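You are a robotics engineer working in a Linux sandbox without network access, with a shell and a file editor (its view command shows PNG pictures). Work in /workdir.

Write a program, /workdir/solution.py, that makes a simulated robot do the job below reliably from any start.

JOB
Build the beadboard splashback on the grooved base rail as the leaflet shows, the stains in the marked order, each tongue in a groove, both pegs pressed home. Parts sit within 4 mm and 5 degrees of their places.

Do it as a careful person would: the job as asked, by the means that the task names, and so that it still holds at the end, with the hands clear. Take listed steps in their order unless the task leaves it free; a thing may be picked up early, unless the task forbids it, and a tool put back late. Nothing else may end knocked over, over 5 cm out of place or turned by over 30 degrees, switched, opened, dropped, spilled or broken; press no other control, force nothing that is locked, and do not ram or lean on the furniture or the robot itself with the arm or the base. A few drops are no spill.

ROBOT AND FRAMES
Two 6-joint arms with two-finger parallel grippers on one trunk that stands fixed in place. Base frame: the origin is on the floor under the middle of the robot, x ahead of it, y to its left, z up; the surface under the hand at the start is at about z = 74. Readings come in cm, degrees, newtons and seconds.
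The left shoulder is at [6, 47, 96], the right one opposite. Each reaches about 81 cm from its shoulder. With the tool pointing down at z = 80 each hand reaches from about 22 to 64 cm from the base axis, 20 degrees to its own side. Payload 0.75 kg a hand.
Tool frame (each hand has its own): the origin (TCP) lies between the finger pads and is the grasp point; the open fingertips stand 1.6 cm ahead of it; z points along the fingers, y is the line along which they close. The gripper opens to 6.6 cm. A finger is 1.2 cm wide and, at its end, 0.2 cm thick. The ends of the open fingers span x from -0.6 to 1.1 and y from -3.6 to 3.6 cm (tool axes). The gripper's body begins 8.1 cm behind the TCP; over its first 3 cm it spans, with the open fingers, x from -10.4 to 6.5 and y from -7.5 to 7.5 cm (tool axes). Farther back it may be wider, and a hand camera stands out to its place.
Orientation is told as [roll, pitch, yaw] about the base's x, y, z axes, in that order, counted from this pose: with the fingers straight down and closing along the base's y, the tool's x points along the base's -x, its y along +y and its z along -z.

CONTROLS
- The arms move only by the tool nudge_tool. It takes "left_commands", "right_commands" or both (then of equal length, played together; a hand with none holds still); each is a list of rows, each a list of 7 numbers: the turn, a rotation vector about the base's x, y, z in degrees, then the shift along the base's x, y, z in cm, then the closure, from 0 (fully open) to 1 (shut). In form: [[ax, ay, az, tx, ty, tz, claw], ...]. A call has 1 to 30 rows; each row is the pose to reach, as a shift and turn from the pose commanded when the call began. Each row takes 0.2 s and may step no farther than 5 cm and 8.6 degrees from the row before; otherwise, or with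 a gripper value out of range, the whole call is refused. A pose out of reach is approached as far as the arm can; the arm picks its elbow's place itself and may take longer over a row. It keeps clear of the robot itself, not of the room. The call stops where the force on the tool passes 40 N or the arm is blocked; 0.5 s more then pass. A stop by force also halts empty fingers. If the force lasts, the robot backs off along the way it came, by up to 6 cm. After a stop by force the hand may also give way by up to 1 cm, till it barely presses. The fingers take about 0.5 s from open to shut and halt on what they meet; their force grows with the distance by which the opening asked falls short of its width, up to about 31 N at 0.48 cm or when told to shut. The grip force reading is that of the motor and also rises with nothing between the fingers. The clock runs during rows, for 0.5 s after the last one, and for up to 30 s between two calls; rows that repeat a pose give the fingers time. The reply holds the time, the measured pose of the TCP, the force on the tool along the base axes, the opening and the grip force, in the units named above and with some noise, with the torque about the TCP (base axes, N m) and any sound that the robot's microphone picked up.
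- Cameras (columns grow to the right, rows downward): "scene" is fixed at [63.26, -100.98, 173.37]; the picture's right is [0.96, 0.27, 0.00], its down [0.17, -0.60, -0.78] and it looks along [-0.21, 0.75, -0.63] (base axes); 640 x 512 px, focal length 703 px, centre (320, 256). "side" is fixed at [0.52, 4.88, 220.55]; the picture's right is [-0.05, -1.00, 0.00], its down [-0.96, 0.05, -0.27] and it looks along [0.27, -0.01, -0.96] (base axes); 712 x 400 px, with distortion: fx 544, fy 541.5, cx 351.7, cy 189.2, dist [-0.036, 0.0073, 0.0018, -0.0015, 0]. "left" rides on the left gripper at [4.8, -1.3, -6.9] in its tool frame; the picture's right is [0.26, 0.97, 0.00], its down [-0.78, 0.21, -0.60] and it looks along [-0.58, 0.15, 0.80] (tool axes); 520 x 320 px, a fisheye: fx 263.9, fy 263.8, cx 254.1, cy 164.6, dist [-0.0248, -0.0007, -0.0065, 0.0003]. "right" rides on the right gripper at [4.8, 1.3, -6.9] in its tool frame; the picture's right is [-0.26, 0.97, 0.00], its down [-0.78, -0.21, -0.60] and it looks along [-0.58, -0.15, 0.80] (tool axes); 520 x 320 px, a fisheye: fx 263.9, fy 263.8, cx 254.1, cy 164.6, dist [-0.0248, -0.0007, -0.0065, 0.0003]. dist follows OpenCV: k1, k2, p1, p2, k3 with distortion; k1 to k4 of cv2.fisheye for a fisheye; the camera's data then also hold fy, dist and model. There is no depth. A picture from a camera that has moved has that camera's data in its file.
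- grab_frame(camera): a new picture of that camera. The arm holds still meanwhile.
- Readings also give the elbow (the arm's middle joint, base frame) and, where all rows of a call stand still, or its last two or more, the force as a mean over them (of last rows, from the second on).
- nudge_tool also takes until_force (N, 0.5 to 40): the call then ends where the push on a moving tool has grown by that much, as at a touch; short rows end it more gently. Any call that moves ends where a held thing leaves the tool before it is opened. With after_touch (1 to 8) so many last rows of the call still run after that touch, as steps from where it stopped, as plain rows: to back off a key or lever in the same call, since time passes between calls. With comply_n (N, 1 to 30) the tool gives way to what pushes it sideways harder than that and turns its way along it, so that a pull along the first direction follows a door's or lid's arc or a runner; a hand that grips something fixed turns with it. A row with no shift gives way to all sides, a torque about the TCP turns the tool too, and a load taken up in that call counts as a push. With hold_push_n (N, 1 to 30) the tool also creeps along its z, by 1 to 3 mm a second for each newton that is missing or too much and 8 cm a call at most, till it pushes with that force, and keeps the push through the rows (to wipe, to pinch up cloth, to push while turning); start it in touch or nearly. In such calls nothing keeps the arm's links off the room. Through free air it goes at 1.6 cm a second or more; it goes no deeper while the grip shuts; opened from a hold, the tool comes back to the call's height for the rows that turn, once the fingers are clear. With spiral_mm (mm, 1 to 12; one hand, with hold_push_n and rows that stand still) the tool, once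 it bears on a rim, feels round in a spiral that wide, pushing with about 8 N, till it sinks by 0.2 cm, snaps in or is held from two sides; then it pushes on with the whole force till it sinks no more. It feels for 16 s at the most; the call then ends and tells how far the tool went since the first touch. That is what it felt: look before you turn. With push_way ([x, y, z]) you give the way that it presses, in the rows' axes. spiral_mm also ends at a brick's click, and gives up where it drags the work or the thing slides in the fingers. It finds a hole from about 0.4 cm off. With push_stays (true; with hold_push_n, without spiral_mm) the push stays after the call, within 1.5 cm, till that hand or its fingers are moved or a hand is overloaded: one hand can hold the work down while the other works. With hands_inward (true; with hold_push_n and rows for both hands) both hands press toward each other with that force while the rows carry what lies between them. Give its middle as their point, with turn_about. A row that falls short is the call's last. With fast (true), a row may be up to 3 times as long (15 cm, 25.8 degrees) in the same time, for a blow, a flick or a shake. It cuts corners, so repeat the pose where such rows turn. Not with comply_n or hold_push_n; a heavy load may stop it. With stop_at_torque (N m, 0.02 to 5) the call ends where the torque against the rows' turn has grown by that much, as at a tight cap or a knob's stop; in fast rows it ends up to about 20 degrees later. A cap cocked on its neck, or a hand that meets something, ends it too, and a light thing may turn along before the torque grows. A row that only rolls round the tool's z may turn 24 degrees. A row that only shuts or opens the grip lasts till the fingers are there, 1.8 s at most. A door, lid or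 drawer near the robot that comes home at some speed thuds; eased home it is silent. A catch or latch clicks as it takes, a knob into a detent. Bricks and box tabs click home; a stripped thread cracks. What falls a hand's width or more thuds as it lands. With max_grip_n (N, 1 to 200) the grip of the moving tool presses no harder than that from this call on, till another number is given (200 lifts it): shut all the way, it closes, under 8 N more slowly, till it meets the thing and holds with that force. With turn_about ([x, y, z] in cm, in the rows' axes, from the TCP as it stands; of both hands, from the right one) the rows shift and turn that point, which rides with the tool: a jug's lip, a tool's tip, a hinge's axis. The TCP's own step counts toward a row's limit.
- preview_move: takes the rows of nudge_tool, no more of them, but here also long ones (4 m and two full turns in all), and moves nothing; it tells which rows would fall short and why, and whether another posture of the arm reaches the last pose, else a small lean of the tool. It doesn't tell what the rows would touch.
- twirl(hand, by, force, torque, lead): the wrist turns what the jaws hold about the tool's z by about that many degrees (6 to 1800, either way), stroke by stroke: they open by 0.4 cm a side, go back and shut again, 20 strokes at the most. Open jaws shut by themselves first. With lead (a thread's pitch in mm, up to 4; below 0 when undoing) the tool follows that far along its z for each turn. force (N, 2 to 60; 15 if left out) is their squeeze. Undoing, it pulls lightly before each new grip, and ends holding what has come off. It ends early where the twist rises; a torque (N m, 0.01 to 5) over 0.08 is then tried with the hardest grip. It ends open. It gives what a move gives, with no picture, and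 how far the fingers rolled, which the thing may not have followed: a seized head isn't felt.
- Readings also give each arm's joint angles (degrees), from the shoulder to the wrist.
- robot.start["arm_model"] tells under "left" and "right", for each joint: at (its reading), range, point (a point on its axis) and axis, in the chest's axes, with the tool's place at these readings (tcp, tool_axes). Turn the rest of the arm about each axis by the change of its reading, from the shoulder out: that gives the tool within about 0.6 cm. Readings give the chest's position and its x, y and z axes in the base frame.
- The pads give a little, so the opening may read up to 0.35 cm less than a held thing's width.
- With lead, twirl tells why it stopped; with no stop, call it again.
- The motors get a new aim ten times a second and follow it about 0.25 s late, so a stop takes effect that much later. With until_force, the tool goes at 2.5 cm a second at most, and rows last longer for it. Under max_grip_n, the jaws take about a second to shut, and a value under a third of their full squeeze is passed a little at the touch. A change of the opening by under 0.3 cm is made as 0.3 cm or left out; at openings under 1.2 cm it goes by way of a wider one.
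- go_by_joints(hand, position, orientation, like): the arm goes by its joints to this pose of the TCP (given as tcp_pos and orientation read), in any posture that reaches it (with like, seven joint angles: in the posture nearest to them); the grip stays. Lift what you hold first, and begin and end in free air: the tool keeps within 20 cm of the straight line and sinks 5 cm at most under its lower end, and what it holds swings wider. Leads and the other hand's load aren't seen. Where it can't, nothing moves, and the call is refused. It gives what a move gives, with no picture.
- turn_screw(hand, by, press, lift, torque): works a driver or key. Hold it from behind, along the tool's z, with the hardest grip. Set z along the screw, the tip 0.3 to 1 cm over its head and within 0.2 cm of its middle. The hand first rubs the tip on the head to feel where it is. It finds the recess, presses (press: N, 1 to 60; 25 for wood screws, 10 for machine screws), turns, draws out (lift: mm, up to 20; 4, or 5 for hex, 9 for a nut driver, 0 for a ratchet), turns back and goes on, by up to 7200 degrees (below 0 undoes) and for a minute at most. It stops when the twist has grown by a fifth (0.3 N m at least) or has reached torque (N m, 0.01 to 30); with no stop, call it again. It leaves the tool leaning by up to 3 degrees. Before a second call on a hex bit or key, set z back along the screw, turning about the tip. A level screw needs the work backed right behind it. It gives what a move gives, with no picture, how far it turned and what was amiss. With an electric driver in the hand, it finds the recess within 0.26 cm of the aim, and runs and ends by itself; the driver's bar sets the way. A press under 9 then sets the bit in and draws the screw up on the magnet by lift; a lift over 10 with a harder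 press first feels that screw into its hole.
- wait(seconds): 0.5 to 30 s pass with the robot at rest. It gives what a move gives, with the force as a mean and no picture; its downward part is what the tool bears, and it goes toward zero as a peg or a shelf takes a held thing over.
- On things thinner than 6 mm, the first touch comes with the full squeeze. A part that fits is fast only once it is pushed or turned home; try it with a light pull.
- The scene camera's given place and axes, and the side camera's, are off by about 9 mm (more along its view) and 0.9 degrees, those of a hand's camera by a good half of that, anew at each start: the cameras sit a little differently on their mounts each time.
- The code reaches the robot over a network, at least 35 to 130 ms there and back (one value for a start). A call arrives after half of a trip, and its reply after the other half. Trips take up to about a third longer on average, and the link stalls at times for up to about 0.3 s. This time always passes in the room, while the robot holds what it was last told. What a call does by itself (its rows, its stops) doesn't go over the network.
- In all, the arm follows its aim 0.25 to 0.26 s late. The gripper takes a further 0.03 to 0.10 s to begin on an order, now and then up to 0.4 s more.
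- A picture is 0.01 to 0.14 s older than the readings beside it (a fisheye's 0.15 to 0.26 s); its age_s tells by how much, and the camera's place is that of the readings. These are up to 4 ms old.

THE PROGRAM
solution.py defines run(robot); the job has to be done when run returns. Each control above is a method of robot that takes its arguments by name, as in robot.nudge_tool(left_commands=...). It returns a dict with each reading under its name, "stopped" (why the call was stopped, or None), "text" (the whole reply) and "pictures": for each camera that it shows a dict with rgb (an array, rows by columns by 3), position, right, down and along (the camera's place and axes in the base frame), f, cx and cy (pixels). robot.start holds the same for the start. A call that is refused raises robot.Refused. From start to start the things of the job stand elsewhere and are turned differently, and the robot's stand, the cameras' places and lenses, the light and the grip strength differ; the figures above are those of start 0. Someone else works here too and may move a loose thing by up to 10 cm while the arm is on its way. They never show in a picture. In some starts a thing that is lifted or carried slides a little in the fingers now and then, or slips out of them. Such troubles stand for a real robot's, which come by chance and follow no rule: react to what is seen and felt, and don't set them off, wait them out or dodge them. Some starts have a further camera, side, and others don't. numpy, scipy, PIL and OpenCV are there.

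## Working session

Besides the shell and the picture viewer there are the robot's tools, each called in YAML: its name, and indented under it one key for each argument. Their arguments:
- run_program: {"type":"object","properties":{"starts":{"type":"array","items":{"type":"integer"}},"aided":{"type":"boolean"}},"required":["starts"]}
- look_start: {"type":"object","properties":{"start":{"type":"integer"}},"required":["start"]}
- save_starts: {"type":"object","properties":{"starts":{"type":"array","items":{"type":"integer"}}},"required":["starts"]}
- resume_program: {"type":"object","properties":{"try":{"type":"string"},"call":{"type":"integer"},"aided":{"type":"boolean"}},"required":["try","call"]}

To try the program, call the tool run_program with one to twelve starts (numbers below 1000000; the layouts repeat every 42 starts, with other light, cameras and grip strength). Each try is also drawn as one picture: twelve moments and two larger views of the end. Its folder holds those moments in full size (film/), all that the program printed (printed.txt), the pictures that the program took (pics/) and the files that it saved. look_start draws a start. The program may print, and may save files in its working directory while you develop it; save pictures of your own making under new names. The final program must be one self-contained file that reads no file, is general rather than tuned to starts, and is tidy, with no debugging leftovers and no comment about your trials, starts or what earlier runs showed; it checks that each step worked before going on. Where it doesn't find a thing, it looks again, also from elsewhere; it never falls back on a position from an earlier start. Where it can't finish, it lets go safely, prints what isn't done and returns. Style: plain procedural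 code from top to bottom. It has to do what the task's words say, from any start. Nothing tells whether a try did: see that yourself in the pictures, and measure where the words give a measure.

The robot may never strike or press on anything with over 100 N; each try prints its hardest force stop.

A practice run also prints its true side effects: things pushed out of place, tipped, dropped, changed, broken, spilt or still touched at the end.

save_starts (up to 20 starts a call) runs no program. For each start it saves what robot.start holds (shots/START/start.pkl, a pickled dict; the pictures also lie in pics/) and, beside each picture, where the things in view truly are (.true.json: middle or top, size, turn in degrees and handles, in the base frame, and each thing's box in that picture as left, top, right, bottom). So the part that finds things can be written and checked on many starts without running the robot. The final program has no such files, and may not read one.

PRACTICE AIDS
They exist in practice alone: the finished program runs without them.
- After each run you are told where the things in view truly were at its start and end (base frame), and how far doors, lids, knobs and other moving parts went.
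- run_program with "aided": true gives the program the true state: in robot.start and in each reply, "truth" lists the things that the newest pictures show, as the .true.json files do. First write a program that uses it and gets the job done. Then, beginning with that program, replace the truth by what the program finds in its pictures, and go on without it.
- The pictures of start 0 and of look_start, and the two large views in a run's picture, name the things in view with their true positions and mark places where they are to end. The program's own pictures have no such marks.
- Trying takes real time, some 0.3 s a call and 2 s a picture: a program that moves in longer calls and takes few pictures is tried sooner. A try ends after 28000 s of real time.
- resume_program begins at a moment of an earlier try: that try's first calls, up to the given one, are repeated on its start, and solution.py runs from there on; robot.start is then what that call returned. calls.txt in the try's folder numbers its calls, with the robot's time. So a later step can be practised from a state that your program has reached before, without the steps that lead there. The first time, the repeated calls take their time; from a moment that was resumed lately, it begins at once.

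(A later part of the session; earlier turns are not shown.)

run_program:
  starts: [0,2,5,8,10,17,24,33]
  aided: true

```text
start 0: the program ran to its end; ended at 1464 s after 539 calls; force stops 0; side effects: none; picture: runs/030_start0/film.png
truly, at the start (base frame, cm): bare pine board middle [46.6, 33.1, 82.5], turned -90.0 degrees; honey pine board middle [29.8, -35.5, 82.5], turned -90.0 degrees; bare pine board middle [52.2, -35.5, 82.5], turned -90.0 degrees; honey pine board middle [29.8, 35.5, 82.5], turned -90.0 degrees; walnut pine board middle [41.0, 35.5, 82.5], turned -90.0 degrees; walnut pine board middle [46.6, -37.9, 82.5], turned -90.0 degrees; honey pine board middle [35.4, -37.9, 82.5], turned -90.0 degrees; bare pine board middle [35.4, 33.1, 82.5], turned -90.0 degrees; honey pine board middle [52.2, 35.5, 82.5], turned -90.0 degrees; bare pine board middle [41.0, -35.5, 82.5], turned -90.0 degrees; tongued post middle [29.9, 18.7, 75.3], turned 170.0 degrees; grooved post middle [29.2, -17.0, 75.3], turned -4.0 degrees; cap rail middle [37.5, -1.0, 75.1], turned -90.0 degrees; locking peg middle [45.2, 6.7, 74.8], turned -68.0 degrees; locking peg middle [43.6, -13.2, 74.8], turned 171.0 degrees; leaflet middle [74.0, -3.1, 87.3], turned -110.0 degrees
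truly, at the end (base frame, cm): bare pine board middle [49.5, 9.9, 84.6], turned -90.0 degrees; honey pine board middle [49.5, 5.0, 84.6], turned 90.0 degrees; bare pine board middle [52.2, -35.5, 82.5], turned -90.0 degrees; honey pine board middle [49.5, 14.3, 84.6], turned -90.0 degrees; walnut pine board middle [43.0, 1.9, 74.6], turned 173.0 degrees; walnut pine board middle [46.6, -37.9, 82.5], turned -90.0 degrees; honey pine board middle [35.4, -37.9, 82.5], turned -90.0 degrees; bare pine board middle [49.5, 18.7, 84.6], turned -90.0 degrees; honey pine board middle [52.2, 35.5, 82.5], turned -90.0 degrees; bare pine board middle [41.0, -35.5, 82.5], turned -89.0 degrees; tongued post middle [49.5, 22.7, 83.8], turned -90.0 degrees; grooved post middle [29.2, -17.0, 75.3], turned -4.0 degrees; cap rail middle [37.5, -1.0, 75.1], turned -90.0 degrees; locking peg middle [46.5, 1.2, 74.8], turned -177.0 degrees; locking peg middle [43.6, -13.2, 74.8], turned 171.0 degrees
['ok', 'ok', 'ok', 'a board does not go onto the t', 'no grasp brings the board to i']
The splashback is built.
[]

start 2: the program ran to its end; ended at 1031 s after 386 calls; force stops 0; side effects: none; picture: runs/030_start2/film.png
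truly, at the start (base frame, cm): bare pine board middle [56.6, 23.1, 82.5], turned -90.0 degrees; honey pine board middle [39.8, -45.5, 82.5], turned -90.0 degrees; bare pine board middle [62.2, -45.5, 82.5], turned -90.0 degrees; honey pine board middle [39.8, 25.5, 82.5], turned -90.0 degrees; walnut pine board middle [51.0, 25.5, 82.5], turned -90.0 degrees; walnut pine board middle [56.6, -47.9, 82.5], turned -90.0 degrees; honey pine board middle [45.4, -47.9, 82.5], turned -90.0 degrees; bare pine board middle [45.4, 23.1, 82.5], turned -90.0 degrees; honey pine board middle [62.2, 25.5, 82.5], turned -90.0 degrees; bare pine board middle [51.0, -45.5, 82.5], turned -90.0 degrees; tongued post middle [37.7, 8.5, 75.3], turned 167.0 degrees; grooved post middle [42.8, -29.7, 75.3], turned -1.0 degrees; cap rail middle [49.5, -8.5, 75.1], turned -92.0 degrees; locking peg middle [64.2, -15.7, 74.8], turned -143.0 degrees; locking peg middle [55.6, -16.2, 74.8], turned -18.0 degrees
truly, at the end (base frame, cm): bare pine board middle [54.8, 6.2, 76.4], turned 179.0 degrees; honey pine board middle [47.0, -46.7, 79.4], turned 1.0 degrees; bare pine board middle [62.2, -45.5, 82.5], turned -90.0 degrees; honey pine board middle [59.5, 4.3, 84.6], turned -91.0 degrees; walnut pine board middle [51.0, 25.5, 82.5], turned -90.0 degrees; walnut pine board middle [56.6, -47.9, 82.5], turned -90.0 degrees; honey pine board middle [45.1, -47.9, 82.5], turned -89.0 degrees; bare pine board middle [59.5, 8.7, 84.6], turned -90.0 degrees; honey pine board middle [62.2, 25.5, 82.5], turned -90.0 degrees; bare pine board middle [51.0, -45.5, 82.5], turned -90.0 degrees; tongued post middle [59.5, 12.7, 83.8], turned -90.0 degrees; grooved post middle [42.8, -29.7, 75.3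], turned -1.0 degrees; cap rail middle [49.5, -8.5, 75.1], turned -92.0 degrees; locking peg middle [64.2, -15.7, 74.8], turned -143.0 degrees; locking peg middle [55.6, -16.2, 74.8], turned -18.0 degrees
['ok', 'ok', 'no grasp brings the board to i', 'no grasp brings the board to i']
The splashback is built.
[]

start 5: the program ran to its end; ended at 1255 s after 524 calls; force stops 0; side effects: none; picture: runs/030_start5/film.png
truly, at the start (base frame, cm): bare pine board middle [51.6, 38.1, 82.5], turned -90.0 degrees; honey pine board middle [34.8, -30.5, 82.5], turned -90.0 degrees; bare pine board middle [57.2, -30.5, 82.5], turned -90.0 degrees; honey pine board middle [34.8, 40.5, 82.5], turned -90.0 degrees; walnut pine board middle [46.0, 40.5, 82.5], turned -90.0 degrees; walnut pine board middle [51.6, -32.9, 82.5], turned -90.0 degrees; honey pine board middle [40.4, -32.9, 82.5], turned -90.0 degrees; bare pine board middle [40.4, 38.1, 82.5], turned -90.0 degrees; honey pine board middle [57.2, 40.5, 82.5], turned -90.0 degrees; bare pine board middle [46.0, -30.5, 82.5], turned -90.0 degrees; tongued post middle [31.7, 22.6, 75.3], turned -171.0 degrees; grooved post middle [32.8, -10.2, 75.3], turned -3.0 degrees; cap rail middle [41.4, 5.9, 75.1], turned -94.0 degrees; locking peg middle [62.3, 13.6, 74.8], turned -26.0 degrees; locking peg middle [60.0, -22.1, 74.8], turned -1.0 degrees
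truly, at the end (base frame, cm): bare pine board middle [54.5, 19.3, 84.6], turned -90.0 degrees; honey pine board middle [54.5, 14.9, 84.6], turned -90.0 degrees; bare pine board middle [57.2, -30.5, 82.5], turned -90.0 degrees; honey pine board middle [54.5, 23.7, 84.6], turned -90.0 degrees; walnut pine board middle [54.5, 10.5, 84.6], turned -90.0 degrees; walnut pine board middle [54.4, -5.5, 80.8], turned 172.0 degrees; honey pine board middle [40.4, -32.9, 82.5], turned -90.0 degrees; bare pine board middle [40.4, 38.0, 82.5], turned 90.0 degrees; honey pine board middle [57.2, 40.5, 82.5], turned -90.0 degrees; bare pine board middle [46.0, -30.5, 82.5], turned -90.0 degrees; tongued post middle [54.5, 27.7, 83.8], turned -90.0 degrees; grooved post middle [32.8, -10.2, 75.3], turned -3.0 degrees; cap rail middle [41.4, 5.9, 75.1], turned -94.0 degrees; locking peg middle [62.3, 13.6, 74.8], turned -26.0 degrees; locking peg middle [60.0, -22.1, 74.8], turned -1.0 degrees
['the right arm finds no free wa', 'ok', 'ok', 'ok', 'ok', 'the left camera finds no place']
The splashback is built.
[]

start 8: the program ran to its end; ended at 1204 s after 468 calls; force stops 0; side effects: none; picture: runs/030_start8/film.png
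truly, at the start (base frame, cm): bare pine board middle [51.6, 38.1, 82.5], turned -90.0 degrees; honey pine board middle [34.8, -30.5, 82.5], turned -90.0 degrees; bare pine board middle [57.2, -30.5, 82.5], turned -90.0 degrees; honey pine board middle [34.8, 40.5, 82.5], turned -90.0 degrees; walnut pine board middle [46.0, 40.5, 82.5], turned -90.0 degrees; walnut pine board middle [51.6, -32.9, 82.5], turned -90.0 degrees; honey pine board middle [40.4, -32.9, 82.5], turned -90.0 degrees; bare pine board middle [40.4, 38.1, 82.5], turned -90.0 degrees; honey pine board middle [57.2, 40.5, 82.5], turned -90.0 degrees; bare pine board middle [46.0, -30.5, 82.5], turned -90.0 degrees; tongued post middle [31.2, 20.1, 75.3], turned -173.0 degrees; grooved post middle [34.2, -11.2, 75.3], turned 9.0 degrees; cap rail middle [43.1, 2.7, 75.1], turned -86.0 degrees; locking peg middle [67.5, 8.7, 74.8], turned 178.0 degrees; locking peg middle [58.2, 0.9, 74.8], turned 124.0 degrees
truly, at the end (base frame, cm): bare pine board middle [48.1, 38.6, 84.8], turned -108.0 degrees; honey pine board middle [61.3, -9.2, 74.6], turned -169.0 degrees; bare pine board middle [57.2, -30.5, 82.5], turned -90.0 degrees; honey pine board middle [54.5, 19.3, 84.6], turned -90.0 degrees; walnut pine board middle [45.6, 40.5, 82.5], turned -90.0 degrees; walnut pine board middle [51.6, -32.9, 82.5], turned -90.0 degrees; honey pine board middle [40.4, -32.9, 82.5], turned -90.0 degrees; bare pine board middle [54.5, 23.7, 84.6], turned -90.0 degrees; honey pine board middle [57.2, 40.5, 82.5], turned -90.0 degrees; bare pine board middle [46.0, -30.5, 82.5], turned -90.0 degrees; tongued post middle [54.5, 27.7, 83.8], turned -90.0 degrees; grooved post middle [34.2, -11.2, 75.3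], turned 9.0 degrees; cap rail middle [43.1, 2.7, 75.1], turned -86.0 degrees; locking peg middle [67.5, 8.7, 74.8], turned 178.0 degrees; locking peg middle [58.2, 0.9, 74.8], turned 124.0 degrees
['ok', 'ok', 'the board is nowhere to be see', 'no grasp brings the board to i']
The splashback is built.
[]

start 10: the program ran to its end; ended at 1973 s after 719 calls; force stops 0; side effects: none; picture: runs/030_start10/film.png
truly, at the start (base frame, cm): bare pine board middle [51.6, 23.1, 82.5], turned -90.0 degrees; honey pine board middle [34.8, -45.5, 82.5], turned -90.0 degrees; bare pine board middle [57.2, -45.5, 82.5], turned -90.0 degrees; honey pine board middle [34.8, 25.5, 82.5], turned -90.0 degrees; walnut pine board middle [46.0, 25.5, 82.5], turned -90.0 degrees; walnut pine board middle [51.6, -47.9, 82.5], turned -90.0 degrees; honey pine board middle [40.4, -47.9, 82.5], turned -90.0 degrees; bare pine board middle [40.4, 23.1, 82.5], turned -90.0 degrees; honey pine board middle [57.2, 25.5, 82.5], turned -90.0 degrees; bare pine board middle [46.0, -45.5, 82.5], turned -90.0 degrees; tongued post middle [32.1, 5.0, 75.3], turned 176.0 degrees; grooved post middle [35.0, -25.6, 75.3], turned 5.0 degrees; cap rail middle [44.0, -12.9, 75.1], turned -86.0 degrees; locking peg middle [63.4, -5.3, 74.8], turned -38.0 degrees; locking peg middle [35.8, -40.2, 74.8], turned -171.0 degrees
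truly, at the end (base frame, cm): bare pine board middle [54.5, -0.1, 84.6], turned -90.0 degrees; honey pine board middle [54.5, -4.5, 84.6], turned -90.0 degrees; bare pine board middle [57.2, -45.5, 82.5], turned -90.0 degrees; honey pine board middle [54.5, 4.3, 84.6], turned -90.0 degrees; walnut pine board middle [47.2, 6.5, 74.6], turned 15.0 degrees; walnut pine board middle [54.5, -8.9, 84.6], turned -90.0 degrees; honey pine board middle [54.5, -13.3, 84.6], turned -90.0 degrees; bare pine board middle [54.5, 8.7, 84.6], turned -90.0 degrees; honey pine board middle [57.2, 25.5, 82.5], turned -90.0 degrees; bare pine board middle [54.5, -17.7, 84.6], turned -90.0 degrees; tongued post middle [54.5, 12.7, 83.8], turned -90.0 degrees; grooved post middle [35.0, -25.6, 75.3], turned 5.0 degrees; cap rail middle [39.5, -12.8, 75.1], turned -85.0 degrees; locking peg middle [63.4, -5.3, 74.8], turned -38.0 degrees; locking peg middle [35.8, -40.2, 74.8], turned -170.0 degrees
['ok', 'ok', 'ok', 'ok', 'no grasp brings the board to i', 'ok', 'ok', 'ok']
The splashback is built.
[]

start 17: the program ran to its end; ended at 1655 s after 671 calls; force stops 1, the hardest at 41 N; side effects: none; picture: runs/030_start17/film.png
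truly, at the start (base frame, cm): bare pine board middle [51.6, 38.1, 82.5], turned -90.0 degrees; honey pine board middle [34.8, -30.5, 82.5], turned -90.0 degrees; bare pine board middle [57.2, -30.5, 82.5], turned -90.0 degrees; honey pine board middle [34.8, 40.5, 82.5], turned -90.0 degrees; walnut pine board middle [46.0, 40.5, 82.5], turned -90.0 degrees; walnut pine board middle [51.6, -32.9, 82.5], turned -90.0 degrees; honey pine board middle [40.4, -32.9, 82.5], turned -90.0 degrees; bare pine board middle [40.4, 38.1, 82.5], turned -90.0 degrees; honey pine board middle [57.2, 40.5, 82.5], turned -90.0 degrees; bare pine board middle [46.0, -30.5, 82.5], turned -90.0 degrees; tongued post middle [31.5, 19.6, 75.3], turned 177.0 degrees; grooved post middle [33.6, -11.5, 75.3], turned 4.0 degrees; cap rail middle [40.3, 6.0, 75.1], turned -88.0 degrees; locking peg middle [57.8, 13.1, 74.8], turned 22.0 degrees; locking peg middle [29.3, 34.4, 74.8], turned 165.0 degrees; leaflet middle [75.7, 12.9, 87.3], turned -78.0 degrees
truly, at the end (base frame, cm): bare pine board middle [52.3, 42.1, 85.0], turned -90.0 degrees; honey pine board middle [54.5, 14.9, 84.6], turned -90.0 degrees; bare pine board middle [57.2, -30.5, 82.5], turned -90.0 degrees; honey pine board middle [54.5, 19.3, 84.6], turned -90.0 degrees; walnut pine board middle [54.5, 10.5, 84.6], turned -90.0 degrees; walnut pine board middle [54.5, 6.1, 84.6], turned -90.0 degrees; honey pine board middle [54.5, 1.7, 84.6], turned -90.0 degrees; bare pine board middle [54.5, 23.7, 84.6], turned -90.0 degrees; honey pine board middle [57.2, 40.5, 82.5], turned -90.0 degrees; bare pine board middle [54.5, -2.7, 84.6], turned -90.0 degrees; tongued post middle [54.5, 27.7, 83.8], turned -90.0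 degrees; grooved post middle [30.4, -15.7, 75.3], turned 6.0 degrees; cap rail middle [40.3, 6.0, 75.1], turned -88.0 degrees; locking peg middle [29.3, 34.4, 74.8], turned 165.0 degrees
['ok', 'ok', 'a board does not go onto the t', 'ok', 'ok', 'ok', 'ok', 'ok']
The splashback is built.
[]

start 24: the program ran to its end; ended at 585 s after 201 calls; force stops 0; side effects: none; picture: runs/030_start24/film.png
truly, at the start (base frame, cm): bare pine board middle [56.6, 38.1, 82.5], turned -90.0 degrees; honey pine board middle [39.8, -30.5, 82.5], turned -90.0 degrees; bare pine board middle [62.2, -30.5, 82.5], turned -90.0 degrees; honey pine board middle [39.8, 40.5, 82.5], turned -90.0 degrees; walnut pine board middle [51.0, 40.5, 82.5], turned -90.0 degrees; walnut pine board middle [56.6, -32.9, 82.5], turned -90.0 degrees; honey pine board middle [45.4, -32.9, 82.5], turned -90.0 degrees; bare pine board middle [45.4, 38.1, 82.5], turned -90.0 degrees; honey pine board middle [62.2, 40.5, 82.5], turned -90.0 degrees; bare pine board middle [51.0, -30.5, 82.5], turned -90.0 degrees; tongued post middle [36.7, 21.1, 75.3], turned -180.0 degrees; grooved post middle [36.7, -15.1, 75.3], turned -13.0 degrees; cap rail middle [46.9, 5.6, 75.1], turned -94.0 degrees; locking peg middle [66.9, 16.1, 74.8], turned -107.0 degrees; locking peg middle [53.3, -12.8, 74.8], turned 177.0 degrees
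truly, at the end (base frame, cm): bare pine board middle [57.0, 38.1, 82.5], turned -90.0 degrees; honey pine board middle [39.8, -30.5, 82.5], turned -90.0 degrees; bare pine board middle [62.2, -30.5, 82.5], turned -90.0 degrees; honey pine board middle [47.6, 40.2, 77.6], turned -178.0 degrees; walnut pine board middle [50.6, 40.5, 82.5], turned -90.0 degrees; walnut pine board middle [56.6, -32.9, 82.5], turned -90.0 degrees; honey pine board middle [45.4, -32.9, 82.5], turned -90.0 degrees; bare pine board middle [53.7, 33.6, 77.9], turned -6.0 degrees; honey pine board middle [62.2, 40.5, 82.5], turned -90.0 degrees; bare pine board middle [51.0, -30.5, 82.5], turned -90.0 degrees; tongued post middle [59.5, 27.7, 83.8], turned -90.0 degrees; grooved post middle [36.7, -15.1, 75.3], turned -13.0 degrees; cap rail middle [46.9, 5.6, 75.1], turned -94.0 degrees; locking peg middle [66.9, 16.1, 74.8], turned -107.0 degrees; locking peg middle [53.3, -12.8, 74.8], turned 177.0 degrees
['no grasp brings the board to i', 'no grasp brings the board to i']
The splashback is built.
[]

start 33: the program ran to its end; ended at 733 s after 296 calls; force stops 0; side effects: none; picture: runs/030_start33/film.png
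truly, at the start (base frame, cm): bare pine board middle [51.6, 33.1, 82.5], turned -90.0 degrees; honey pine board middle [34.8, -35.5, 82.5], turned -90.0 degrees; bare pine board middle [57.2, -35.5, 82.5], turned -90.0 degrees; honey pine board middle [34.8, 35.5, 82.5], turned -90.0 degrees; walnut pine board middle [46.0, 35.5, 82.5], turned -90.0 degrees; walnut pine board middle [51.6, -37.9, 82.5], turned -90.0 degrees; honey pine board middle [40.4, -37.9, 82.5], turned -90.0 degrees; bare pine board middle [40.4, 33.1, 82.5], turned -90.0 degrees; honey pine board middle [57.2, 35.5, 82.5], turned -90.0 degrees; bare pine board middle [46.0, -35.5, 82.5], turned -90.0 degrees; tongued post middle [33.2, 15.5, 75.3], turned 180.0 degrees; grooved post middle [32.4, -21.3, 75.3], turned -1.0 degrees; cap rail middle [46.1, 1.9, 75.1], turned 95.0 degrees; locking peg middle [63.7, -12.4, 74.8], turned -107.0 degrees; locking peg middle [38.1, -27.8, 74.8], turned -130.0 degrees
truly, at the end (base frame, cm): bare pine board middle [51.6, 33.1, 82.5], turned -90.0 degrees; honey pine board middle [34.8, -35.5, 82.5], turned -90.0 degrees; bare pine board middle [57.2, -35.5, 82.5], turned -90.0 degrees; honey pine board middle [50.6, 22.6, 81.9], turned -90.0 degrees; walnut pine board middle [46.0, 35.5, 82.5], turned -90.0 degrees; walnut pine board middle [51.6, -37.9, 82.5], turned -90.0 degrees; honey pine board middle [40.4, -37.9, 82.5], turned -90.0 degrees; bare pine board middle [51.6, 13.6, 82.3], turned -89.0 degrees; honey pine board middle [57.2, 35.5, 82.5], turned -90.0 degrees; bare pine board middle [46.0, -35.5, 82.5], turned -90.0 degrees; tongued post middle [54.5, 22.6, 83.8], turned -90.0 degrees; grooved post middle [32.4, -21.3,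 75.3], turned -1.0 degrees; cap rail middle [46.1, 1.9, 75.1], turned 95.0 degrees; locking peg middle [63.7, -12.4, 74.8], turned -107.0 degrees; locking peg middle [38.1, -27.8, 74.8], turned -130.0 degrees
['the board is no longer where i', 'the board is nowhere to be see']
The splashback is built.
[]
```

```bash
cd /workdir; ls; cat /tmp/mock42.txt | tail -60; wc -l src/*.py; ls runs | tail -20
```

```text
__pycache__
dev
pics
runs
shots
solution.py
src
start0
v
0 (0, 0) OK parkG l parkG r|P r l|l|l|l|r|l g3|r|r|r|l r g3|r|P l r|C lr|G l|G r 422 89 129s 257
1 (5, 5) OK parkC parkP l l SW r l sw[-2.  7.] sw[-8. 10.] RA r parkG l|P r l|l|l|l|r g15|l g3|r g3|r|r|l r g3|r|P l r|C lr|G l|G r 496 105 221s 235
2 (10, -10) OK parkC r SW r sw[9. 7.] RA parkG r SW r sw[ 0. -7.] RA parkG r|P r l|l g3|l g3|l r g6|r g6|l r|r|r|r|l r g3|r|P r l r|C lr|G l|G r 522 112 212s 190
3 (0, 0) OK SW l sw[-13.   8.] RA parkG l parkG l|P r l|l|l|l|r|l g3|r|r|r|l r g3|r|P l r|C lr|G l|G r 452 95 133s 257
5 (5, 5) OK parkG l SW r sw[23.  6.] RA parkG r|P l r l|l|l|l|r g15|l g3|r g3|r|r|l r g3|r|P l r|C lr|G l|G r 464 98 193s 235
4 (0, -5) OK parkG r parkG r|P r l|l|l|l|r|l r|r|r|r|l r g3|r|P r l r|C lr|G l|G r 453 95 275s 258
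7 (5, 5) OK parkC l parkG l|P r l|l|l|l|r g15|l g3|r g3|r|r|l r g3|r|P l r|C lr|G l|G r 423 89 165s 235
6 (0, 0) OK parkC parkP l parkP r l parkG l parkG r|P r l|l|l|l|r|l g3|r|r|r|l r g3|r|P l r|C lr|G l|G r 457 95 243s 257
9 (5, 5) OK parkG l|P r l|l|l|l|r g15|l g3|r g3|r|r|l r g3|r|P l r|C lr|G l|G parkG r r 423 89 130s 235
8 (5, 5) OK SW l r l sw[-11.   8.] r l sw[-18.   8.] RA parkG l SW r l sw[-1.  7.] sw[-8. 10.] sw[-16.  10.] RA r parkG l|P l r l|l|l|l|r g15|l g3|r g3|r|r|l r g3|r|P l r|C lr|G l|G r 590 128 187s 235
10 (5, -10) OK SW r sw[3. 9.] RA parkG r parkG r|P r l|l|l g3|l r|r|l r|r|r|r|l r g3|r|P r l r|C lr|G l|G r 491 104 167s 238
11 (5, 5) OK parkC l parkG l parkG l|P l r l|l|l|l|r g15|l g3|r g3|r|r|l r g3|r|P l r|C lr|G l|G r 447 94 184s 234
12 (5, 10) OK parkG l|P l r l|l|l|l|r g15|l|r g10|r g6|r|l r g3|r|P l r|C lr|G l|G r 425 91 124s 231
13 (5, 5) OK parkC l parkG r parkG r|P r l|l|l|l|r g15|l g3|r g3|r|r|l r g3|r|P l r|C lr|G l|G r 431 91 159s 235
14 (5, 5) OK parkC parkP r l SW l r l sw[-13.   7.] RA r l parkG l|P r l|l|l|l|r g15|l g3|r g3|r|r|l r g3|r|P l r|C lr|G l|G parkG r r 524 111 177s 235
16 (5, 5) OK parkG l|P r l|l|l|l|r g15|l g3|r g3|r|r|l r g3|r|P l r|C lr|G l|G r 410 87 88s 235
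15 (0, -10) OK parkC parkP l parkG r parkG r r|P r l|l|l|l r|r|l r|r|r|r|l r g3|r|P r l r|C lr|G l|G r 487 102 190s 258
17 (5, 5) OK parkG l SW l sw[-14.   7.] RA parkG l|P r l|l|l|l|r g15|l g3|r g3|r|r|l r g3|r|P l r|C lr|G l|G r 452 95 82s 235
18 (5, 5) OK parkC l SW r sw[ 4. -7.] RA parkG r|P l r l|l|l|l|r g15|l g3|r g3|r|r|l r g3|r|P l r|C lr|G l|G parkG r r 477 100 116s 241
19 (5, 5) OK parkG l SW l sw[-6.  7.] RA parkG l|P r l|l|l|l|r g15|l g3|r g3|r|r|l r g3|r|P l r|C lr|G l|G r 452 95 64s 235
20 (10, 10) OK parkG l|P l r l|l|l|l|r l g3|l r g15|r g15|r g10|r g10|l r g3|r|P l r|C lr|G l|G r 461 98 77s 187
21 (5, -10) OK parkG r parkG r|P r l|l|l g3|l r|r|l r|r|r|r|l r g3|r|P r l r|C lr|G l|G r 468 98 82s 237
23 (0, -5) OK parkG r|P r l|l|l|l|r|l r|r|r|r|l r g3|r|P l r|C lr|G l|G r 428 90 52s 258
22 (0, -5) OK parkC parkP r parkP r r parkG l|P r l|l|l|l|r|l r|r|r|r|l r g3|r|P r l r|C lr|G l|G r 475 99 80s 258
24 (10, 5) OK SW l sw[-20.   8.] sw[-23.   8.] sw[-27.   7.] RA parkG l parkG r|P l r l|l|l|l g3|r g15|l g3|r g15|r g10|r g3|l r g3|r|P l r|C lr|G l|G r 481 103 62s 194
25 (5, -10) OK SW l r sw[-4.  8.] sw[-1.  9.] sw[7. 9.] RA l parkG r parkG r|P r l|l|l g3|l r|r|l r|r|r|r|l r g3|r|P r l r|C lr|G l|G r 534 114 69s 238
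26 (0, 10) OK parkC parkP r l parkG l parkG l|P l r l|l|l|l|r g10|l|r g3|r|r|l r g3|r|P l r|C lr|G l|G r 450 96 73s 239
27 (0, 5) OK parkC parkP r r parkG l parkG l|P r l|l|l|l|r g6|l|r|r|r|l r g3|r|P r l r|C lr|G l|G r 450 96 72s 242
28 (5, -5) OK parkG r SW r sw[17.  7.] RA parkG r|P r l|l|l|l g3|r|l r|r|r|r|l r g3|r|P r l r|C lr|G l|G r 474 101 65s 238
29 (0, -5) OK parkG l parkG r|P r l|l|l|l|r|l r|r|r|r|l r g3|r|P r l r|C lr|G l|G r 455 95 69s 258
30 (5, -5) OK parkC parkP r r parkG l SW l sw[-12.  -7.] RA parkG r|P r l|l|l|l g3|r|l r|r|r|r|l r g3|r|P r l r|C lr|G l|G r 501 105 80s 238
31 (5, 5) OK parkG l SW l r l sw[-2.  7.] r l sw[-11.   7.] RA r l parkG l|P l r l|l|l|l|r g15|l g3|r g3|r|r|l r g3|r|P l r|C lr|G l|G r 548 118 68s 235
33 (5, 0) OK parkC l parkG r|P r l|l|l|l|r g6|l g3|r|r|r|l r g3|r|P l r|C lr|G l|G r 435 89 54s 239
32 (10, 10) OK parkC l parkG l parkG r|P l r l|l|l|l|r l g3|l r g15|r g15|r g10|r g10|l r g3|r|P l r|C lr|G l|G r 488 102 79s 189
34 (5, 5) OK parkG l SW r sw[23. 11.] RA parkG r|P r l|l|l|l|r g15|l g3|r g3|r|r|l r g3|r|P l r|C lr|G l|G r 456 95 46s 235
35 (5, 5) OK |P l r l|l|l|l|r g15|l g3|r g3|r|r|l r g3|r|P l r|C lr|G parkG l l|G r 421 90 43s 235
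36 (5, 5) FAIL [0] a peg lies where no hand can take it parkC l SW r l sw[9. 6.] r sw[13.  6.] sw[6. 5.] l r sw[10.  7.] sw[14.  6.] l r sw[21.  4.] l r sw[26.  7.] 169 41 48s 136
37 (5, 5) OK parkG l|P r l|l|l|l|r g15|l g3|r g3|r|r|l r g3|r|P l r|C lr|G l|G r 408 87 46s 235
    85 src/p1_geometry.py
    95 src/p2_arms.py
    98 src/p3_things.py
   226 src/p4_vision.py
   154 src/p5_calib.py
   240 src/p6_motion.py
   137 src/p7_look.py
   245 src/p8_find.py
   183 src/p9_plan.py
   181 src/pa_handle.py
   544 src/pb_fit.py
   205 src/pc_main.py
  2393 total
027_start66
027_start7
027_start83
028_start104
028_start108
028_start109
028_start88
028_start89
028_start91
028_start92
028_start93
029_start93
030_start0
030_start10
030_start17
030_start2
030_start24
030_start33
030_start5
030_start8
```

```bash
cd /workdir; pgrep -af mock | head; tail -5 /tmp/mock42.txt; cat src/p1_geometry.py src/p2_arms.py src/p3_things.py
```

```text
9063 xargs -P2 -n1 python3 /tmp/mock_m.py
32 (10, 10) OK parkC l parkG l parkG r|P l r l|l|l|l|r l g3|l r g15|r g15|r g10|r g10|l r g3|r|P l r|C lr|G l|G r 488 102 79s 189
34 (5, 5) OK parkG l SW r sw[23. 11.] RA parkG r|P r l|l|l|l|r g15|l g3|r g3|r|r|l r g3|r|P l r|C lr|G l|G r 456 95 46s 235
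35 (5, 5) OK |P l r l|l|l|l|r g15|l g3|r g3|r|r|l r g3|r|P l r|C lr|G parkG l l|G r 421 90 43s 235
36 (5, 5) FAIL [0] a peg lies where no hand can take it parkC l SW r l sw[9. 6.] r sw[13.  6.] sw[6. 5.] l r sw[10.  7.] sw[14.  6.] l r sw[21.  4.] l r sw[26.  7.] 169 41 48s 136
37 (5, 5) OK parkG l|P r l|l|l|l|r g15|l g3|r g3|r|r|l r g3|r|P l r|C lr|G l|G r 408 87 46s 235
"""Builds the beadboard splashback with two arms. Lengths are in cm, angles in radians."""
import time
from types import SimpleNamespace as Record

import cv2
import numpy as np
from numpy.linalg import inv, norm
from scipy.optimize import linear_sum_assignment
from scipy.spatial.transform import Rotation

DEG = np.pi / 180
TABLE = 74.0
UP = np.array([0.0, 0.0, 1.0])

state = Record()


class GiveUp(Exception):
    """Raised with the reason why the job cannot be finished."""


# ---------------------------------------------------------------- poses

def pose(turn=None, at=(0, 0, 0)):
    T = np.eye(4)
    T[:3, 3] = at
    if turn is not None:
        T[:3, :3] = turn
    return T


def shift(x=0.0, y=0.0, z=0.0):
    return pose(at=(x, y, z))


def spin(axis, angle):
    """Turn about a coordinate axis; takes an array of angles too."""
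    angle = np.asarray(angle, float)
    T = np.broadcast_to(np.eye(4), angle.shape + (4, 4)).copy()
    i, j = (axis + 1) % 3, (axis + 2) % 3
    T[..., i, i] = T[..., j, j] = np.cos(angle)
    T[..., j, i] = np.sin(angle)
    T[..., i, j] = -T[..., j, i]
    return T


def twist(v):
    """Pose from a shift and a rotation vector."""
    return pose(Rotation.from_rotvec(v[3:]).as_matrix(), v[:3])


def untwist(T):
    return np.r_[T[:3, 3], Rotation.from_matrix(T[:3, :3]).as_rotvec()]


def gap(A, B):
    """Shift and rotation vector from pose B to pose A, in the base's axes."""
    return np.r_[A[:3, 3] - B[:3, 3], Rotation.from_matrix(A[:3, :3] @ B[:3, :3].T).as_rotvec()]


def nudged(T, v):
    """Pose T shifted and turned about its own origin, in the base's axes."""
    return pose(Rotation.from_rotvec(v[3:]).as_matrix() @ T[:3, :3], T[:3, 3] + v[:3])


def apply(T, points):
    return np.asarray(points, float) @ np.swapaxes(T[..., :3, :3], -1, -2) + (
        T[:3, 3] if T.ndim == 2 else T[..., None, :3, 3])


def unit(v):
    return v / (norm(v, axis=-1, keepdims=True) + 1e-12)


def grid(*axes):
    return np.stack(np.meshgrid(*axes, indexing="ij"), -1).reshape(-1, len(axes)).astype(float)


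def between(A, B, step=1.0, turn=4 * DEG):
    """Poses on the straight line from A to B, both included."""
    v = gap(B, A)
    n = int(max(1, np.ceil(norm(v[:3]) / step), np.ceil(norm(v[3:]) / turn)))
    return np.array([nudged(A, v * k / n) for k in range(n + 1)])


# ---------------------------------------------------------------- arms

REAL_JOINTS = [0, 1, 3, 4, 5, 6]
JOINT_LOW = np.array([-120, -70, 24, -160, 14, -168]) * DEG
JOINT_HIGH = np.array([120, 68, 165, 160, 118, 168]) * DEG
SAG = np.array([0, -0.15, -0.17, -0.55, -0.45, 0])
FRICTION = np.array([0.25, 0.2, 0.45, 0.12, 0.12, 0.28])
STIFFNESS = np.array([43, 265, 227, 78, 37, 10.4]) * 100
OPENING = 6.6


def make_arm(start, name):
    model = start["arm_model"][name]
    points = np.array(model["point"]) + start["chest position"]
    side = 1 if name == "left" else -1
    upper = points[3] - points[1]
    arm = Record(name=name, side=side, shoulder=points[1], signs=np.array([-side, 1, 1, -side, 1, -side]),
                 upper=norm(upper), fore=norm(points[5] - points[3]),
                 crank=np.arctan2(norm(upper[:2]), upper[2]) - model["at"][1] * DEG,
                 hand=norm(np.add(model["tcp"], start["chest position"]) - points[5]),
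                 opening=OPENING, held=None, grip=None, slack=np.zeros(6), failed_at=[])
    take_reading(arm, start)
    arm.aim, arm.command = arm.joints, arm.joints + lag(arm, arm.joints, arm.slack)
    return arm


def take_reading(arm, reply):
    turn = Rotation.from_euler("xyz", reply[arm.name + "_orientation"], degrees=True).as_matrix()
    rough = np.array(reply[arm.name + "_joint angles"])[REAL_JOINTS] * DEG * arm.signs
    tool = pose(turn @ np.diag([-1.0, 1.0, -1.0]), reply[arm.name + "_tcp_pos"])
    J = jacobian(arm, rough)
    weights = np.r_[1, 1, 1, 20, 20, 20][:, None] ** 2
    arm.joints = rough + np.linalg.solve(J.T @ (weights * J) + 20 * np.eye(6),
                                         J.T @ (weights[:, 0] * gap(tool, links(arm, rough)[-1])))
    arm.width = reply[arm.name + "_width"]
    arm.wrench = np.r_[reply[arm.name + "_contact_force"], np.multiply(reply[arm.name + "_moment"], 100)]


def links(arm, u):
    """Frames at the six joints and the tool, for joint angles u (an array of them too)."""
    waist = shift(*arm.shoulder) @ spin(2, u[..., 0])
    upper = waist @ spin(1, u[..., 1])
    fore = upper @ shift(arm.upper * np.sin(arm.crank), 0, arm.upper * np.cos(arm.crank)) @ spin(1, u[..., 2])
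    roll = fore @ shift(z=arm.fore) @ spin(2, u[..., 3])
    wrist = roll @ spin(1, u[..., 4])
    flange = wrist @ spin(2, u[..., 5])
    return waist, upper, fore, roll, wrist, flange, flange @ shift(z=arm.hand)


def jacobian(arm, u):
    frames = links(arm, u)
    axes = np.stack([F[..., :3, k] for F, k in zip(frames, (2, 1, 1, 2, 1, 2))], -2)
    origins = np.stack([F[..., :3, 3] for F in frames[:6]], -2)
    return np.swapaxes(np.concatenate([np.cross(axes, frames[6][..., None, :3, 3] - origins), axes], -1), -1, -2)


def joints_for(arm, T):
    """Joint angles that put the tool at T (an array of poses too); NaN where there are none."""
    w = T[..., :3, 3] - arm.hand * T[..., :3, 2] - arm.shoulder
    cosine = ((w ** 2).sum(-1) - arm.upper ** 2 - arm.fore ** 2) / (2 * arm.upper * arm.fore)
    bend = np.arccos(np.where(abs(cosine) < 1, cosine, np.nan))
    waist = np.arctan2(w[..., 1], w[..., 0])
    lift = (np.arctan2(norm(w[..., :2], axis=-1), w[..., 2]) - arm.crank
            - np.arctan2(arm.fore * np.sin(bend), arm.upper + arm.fore * np.cos(bend)))
    elbow = bend + arm.crank
    W = np.swapaxes(spin(2, waist) @ spin(1, lift + elbow), -1, -2) @ T
    return np.stack([waist, lift, elbow, np.arctan2(W[..., 1, 2], W[..., 0, 2]),
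                     np.arccos(np.clip(W[..., 2, 2], -1, 1)), np.arctan2(W[..., 2, 1], -W[..., 2, 0])], -1)


def strain(u):
    """Near zero in the middle of the joints' ranges, growing toward their ends, infinite beyond them."""
    spare = np.nan_to_num(np.minimum(u - JOINT_LOW, JOINT_HIGH - u), nan=-1)
    return np.where(spare.min(-1) > 0, np.exp(-abs(spare) / (10 * DEG)).sum(-1), np.inf)


def gravity_torque(arm, u, load=0.0):
    """Torque of the arm's weight about each joint, in N m."""
    frames = links(arm, u)
    masses = ((1, (2, 0, 20), 0.8), (2, (0, 0, 17), 0.73), (4, (0, 0, 4), 0.12),
              (5, (-1.5, 0, 10), 0.65), (6, (0, 0, 0), load))
    torque = np.zeros(u.shape)
    for link, centre, mass in masses:
        at = frames[link][..., :3, :3] @ np.array(centre, float) + frames[link][..., :3, 3]
        for j, k in list(enumerate((2, 1, 1, 2, 1, 2)))[:link + 1]:
            torque[..., j] -= 0.0981 * mass * np.cross(frames[j][..., :3, k], at - frames[j][..., :3, 3])[..., 2]
    return torque


def lag(arm, u, slack):
    """How far the command must lead the joints; slack (-1 to 1) tells which way each joint last moved."""
    torque = gravity_torque(arm, u)
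    return (SAG * torque + slack * (FRICTION + [0, 0.075, 0, 0, 0, 0] * abs(torque))) * DEG


# ---------------------------------------------------------------- things
# The panel's frame: origin under the middle of the rail, x the way the panel grows (left to right),
# y away from the robot, z up. A part's own frame lies like the panel's when the part is in its place.

RAIL_TOP = 4.3
SLOT_FLOOR = 2.6
CAP_TOP = 19.8
POST_X = 23.9
POST_Z = 9.75
PITCH = 4.4
BOARD_COUNT = 10
RACK_SLOTS = [(x + 2.4 * (i % 2), -19.7 + 5.6 * i) for x in (-36.5, 34.5) for i in range(5)]


def rectangle(x0, x1, y0, y1):
    return [(x0, y0), (x1, y0), (x1, y1), (x0, y1)]


def circle(radius):
    return [(radius * np.cos(a), radius * np.sin(a)) for a in np.arange(16) * np.pi / 8]


def make_shape(prisms, boxes, spacing=0.35):
    """Samples along the edges of upright prisms (point, direction, two face normals), and solid boxes.

    A prism is its profile, its lowest and highest z, and the size of its lower end as a share of the profile's.
    """
    samples = []
    for profile, low, high, taper in prisms:
        bottom, top = (np.c_[size * np.array(profile), np.full(len(profile), z)] for size, z in ((taper, low), (1, high)))
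        sides = np.roll(top, -1, 0) - top
        normals = unit(np.cross(sides, top - bottom))
        for k, side in enumerate(sides):
            edges = [(bottom[k], taper * side, normals[k], -UP), (top[k], side, normals[k], UP)]
            if np.cross(sides[k - 1], side)[2] > 0:
                edges.append((bottom[k], top[k] - bottom[k], normals[k - 1], normals[k]))
            for start, run, first, second in edges:
                n = max(1, round(norm(run) / spacing))
                samples += [(start + run * (i + 0.5) / n, run / n, first, second) for i in range(n)]
    boxes = np.array(boxes, float).reshape(-1, 3, 2).transpose(0, 2, 1)
    skin = [grid(*[np.linspace(a, b, 2 + int((b - a) / 1.1)) for a, b in box.T]) for box in boxes]
    return Record(samples=np.array(samples), boxes=boxes, skin=np.concatenate(skin))


def block_shape(boxes, spacing=0.35):
    return make_shape([(rectangle(*b[:4]), b[4], b[5], 1) for b in boxes], boxes, spacing)


POST_BOXES = [(-1.8, 1.8, -1.3, 1.3, -5.35, 7.85), (-1.22, 1.22, -0.55, 0.55, -8.85, -5.35),
              (-1.2, 1.2, -0.6, 0.6, 7.85, 8.85)]
BOARD_HALF = [(-1.9, -0.24), (-2.4, -0.24), (-2.4, -0.6), (1.5, -0.6), (1.95, -0.38), (1.95, -0.2), (2.4, -0.19)]
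SHAPES = {
    "fixture": block_shape([(-26.5, 26.5, -2.2, 2.2, 0, RAIL_TOP), (-39.9, -30.7, -21.7, 4.7, 0, 3),
                            (31.1, 40.3, -21.7, 4.7, 0, 3), (-4.2, 4.2, -22.4, -19.6, 0, 2.8)], 0.6),
    "board": make_shape([(BOARD_HALF + [(x, -y) for x, y in BOARD_HALF[::-1]], -8, 8, 1)],
                        [(-2.4, 1.6, -0.6, 0.6, -8, 8), (1.6, 2.4, -0.19, 0.19, -8, 8)]),
    "tongued post": block_shape(POST_BOXES + [(1.8, 2.2, -0.19, 0.19, -5.35, 7.85)]),
    "grooved post": block_shape(POST_BOXES),
    "cap": block_shape([(-26.5, 26.5, -1.8, 1.8, -1.1, 1.1)], 0.5),
    "leaflet": block_shape([(-21, 21, 0, 0.4, 0, 30.4)], 0.8),
    "panel": block_shape([(-26.5, 26.5, -1.8, 1.8, 0, CAP_TOP)], 5),
    "peg": make_shape([(circle(0.8), 0.7, 1.9, 1), (circle(0.28), -1.7, 0.7, 1), (circle(0.28), -1.9, -1.7, 0.6)],
                      [(-0.56, 0.56, -0.56, 0.56, 0.7, 1.9), (-0.19, 0.19, -0.19, 0.19, -1.85, 0.7)], 0.15),
}


def add_thing(kind, T, where):
    """Enters a thing in the picture of the world; where is "fixed", "rack", "table", "hand", "panel" or "lost"."""
    thing = Record(kind=kind, shape=SHAPES[kind], T=T, where=where, stain=None, stayed=False)
    state.things.append(thing)
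    return thing


def obstacles(*but):
    return [thing for thing in state.things if thing.where != "lost" and not any(thing is exempt for exempt in but)]


def lost_things():
    return [thing for thing in state.things if thing.where == "lost"]


def things_of(kind):
    return [thing for thing in state.things if thing.kind == kind]


def in_panel(x, y=0.0, z=0.0):
    return state.fixture.T @ shift(x, y, z)


def free_slots():
    slots = [in_panel(x, y, 8.5) for x, y in RACK_SLOTS]
    return [T for T in slots if not any(t.where == "rack" and norm((t.T - T)[:3, 3]) < 2 for t in state.things)]


def board_x(index):
    return 1.8 - POST_X + 2.4 + PITCH * index
```

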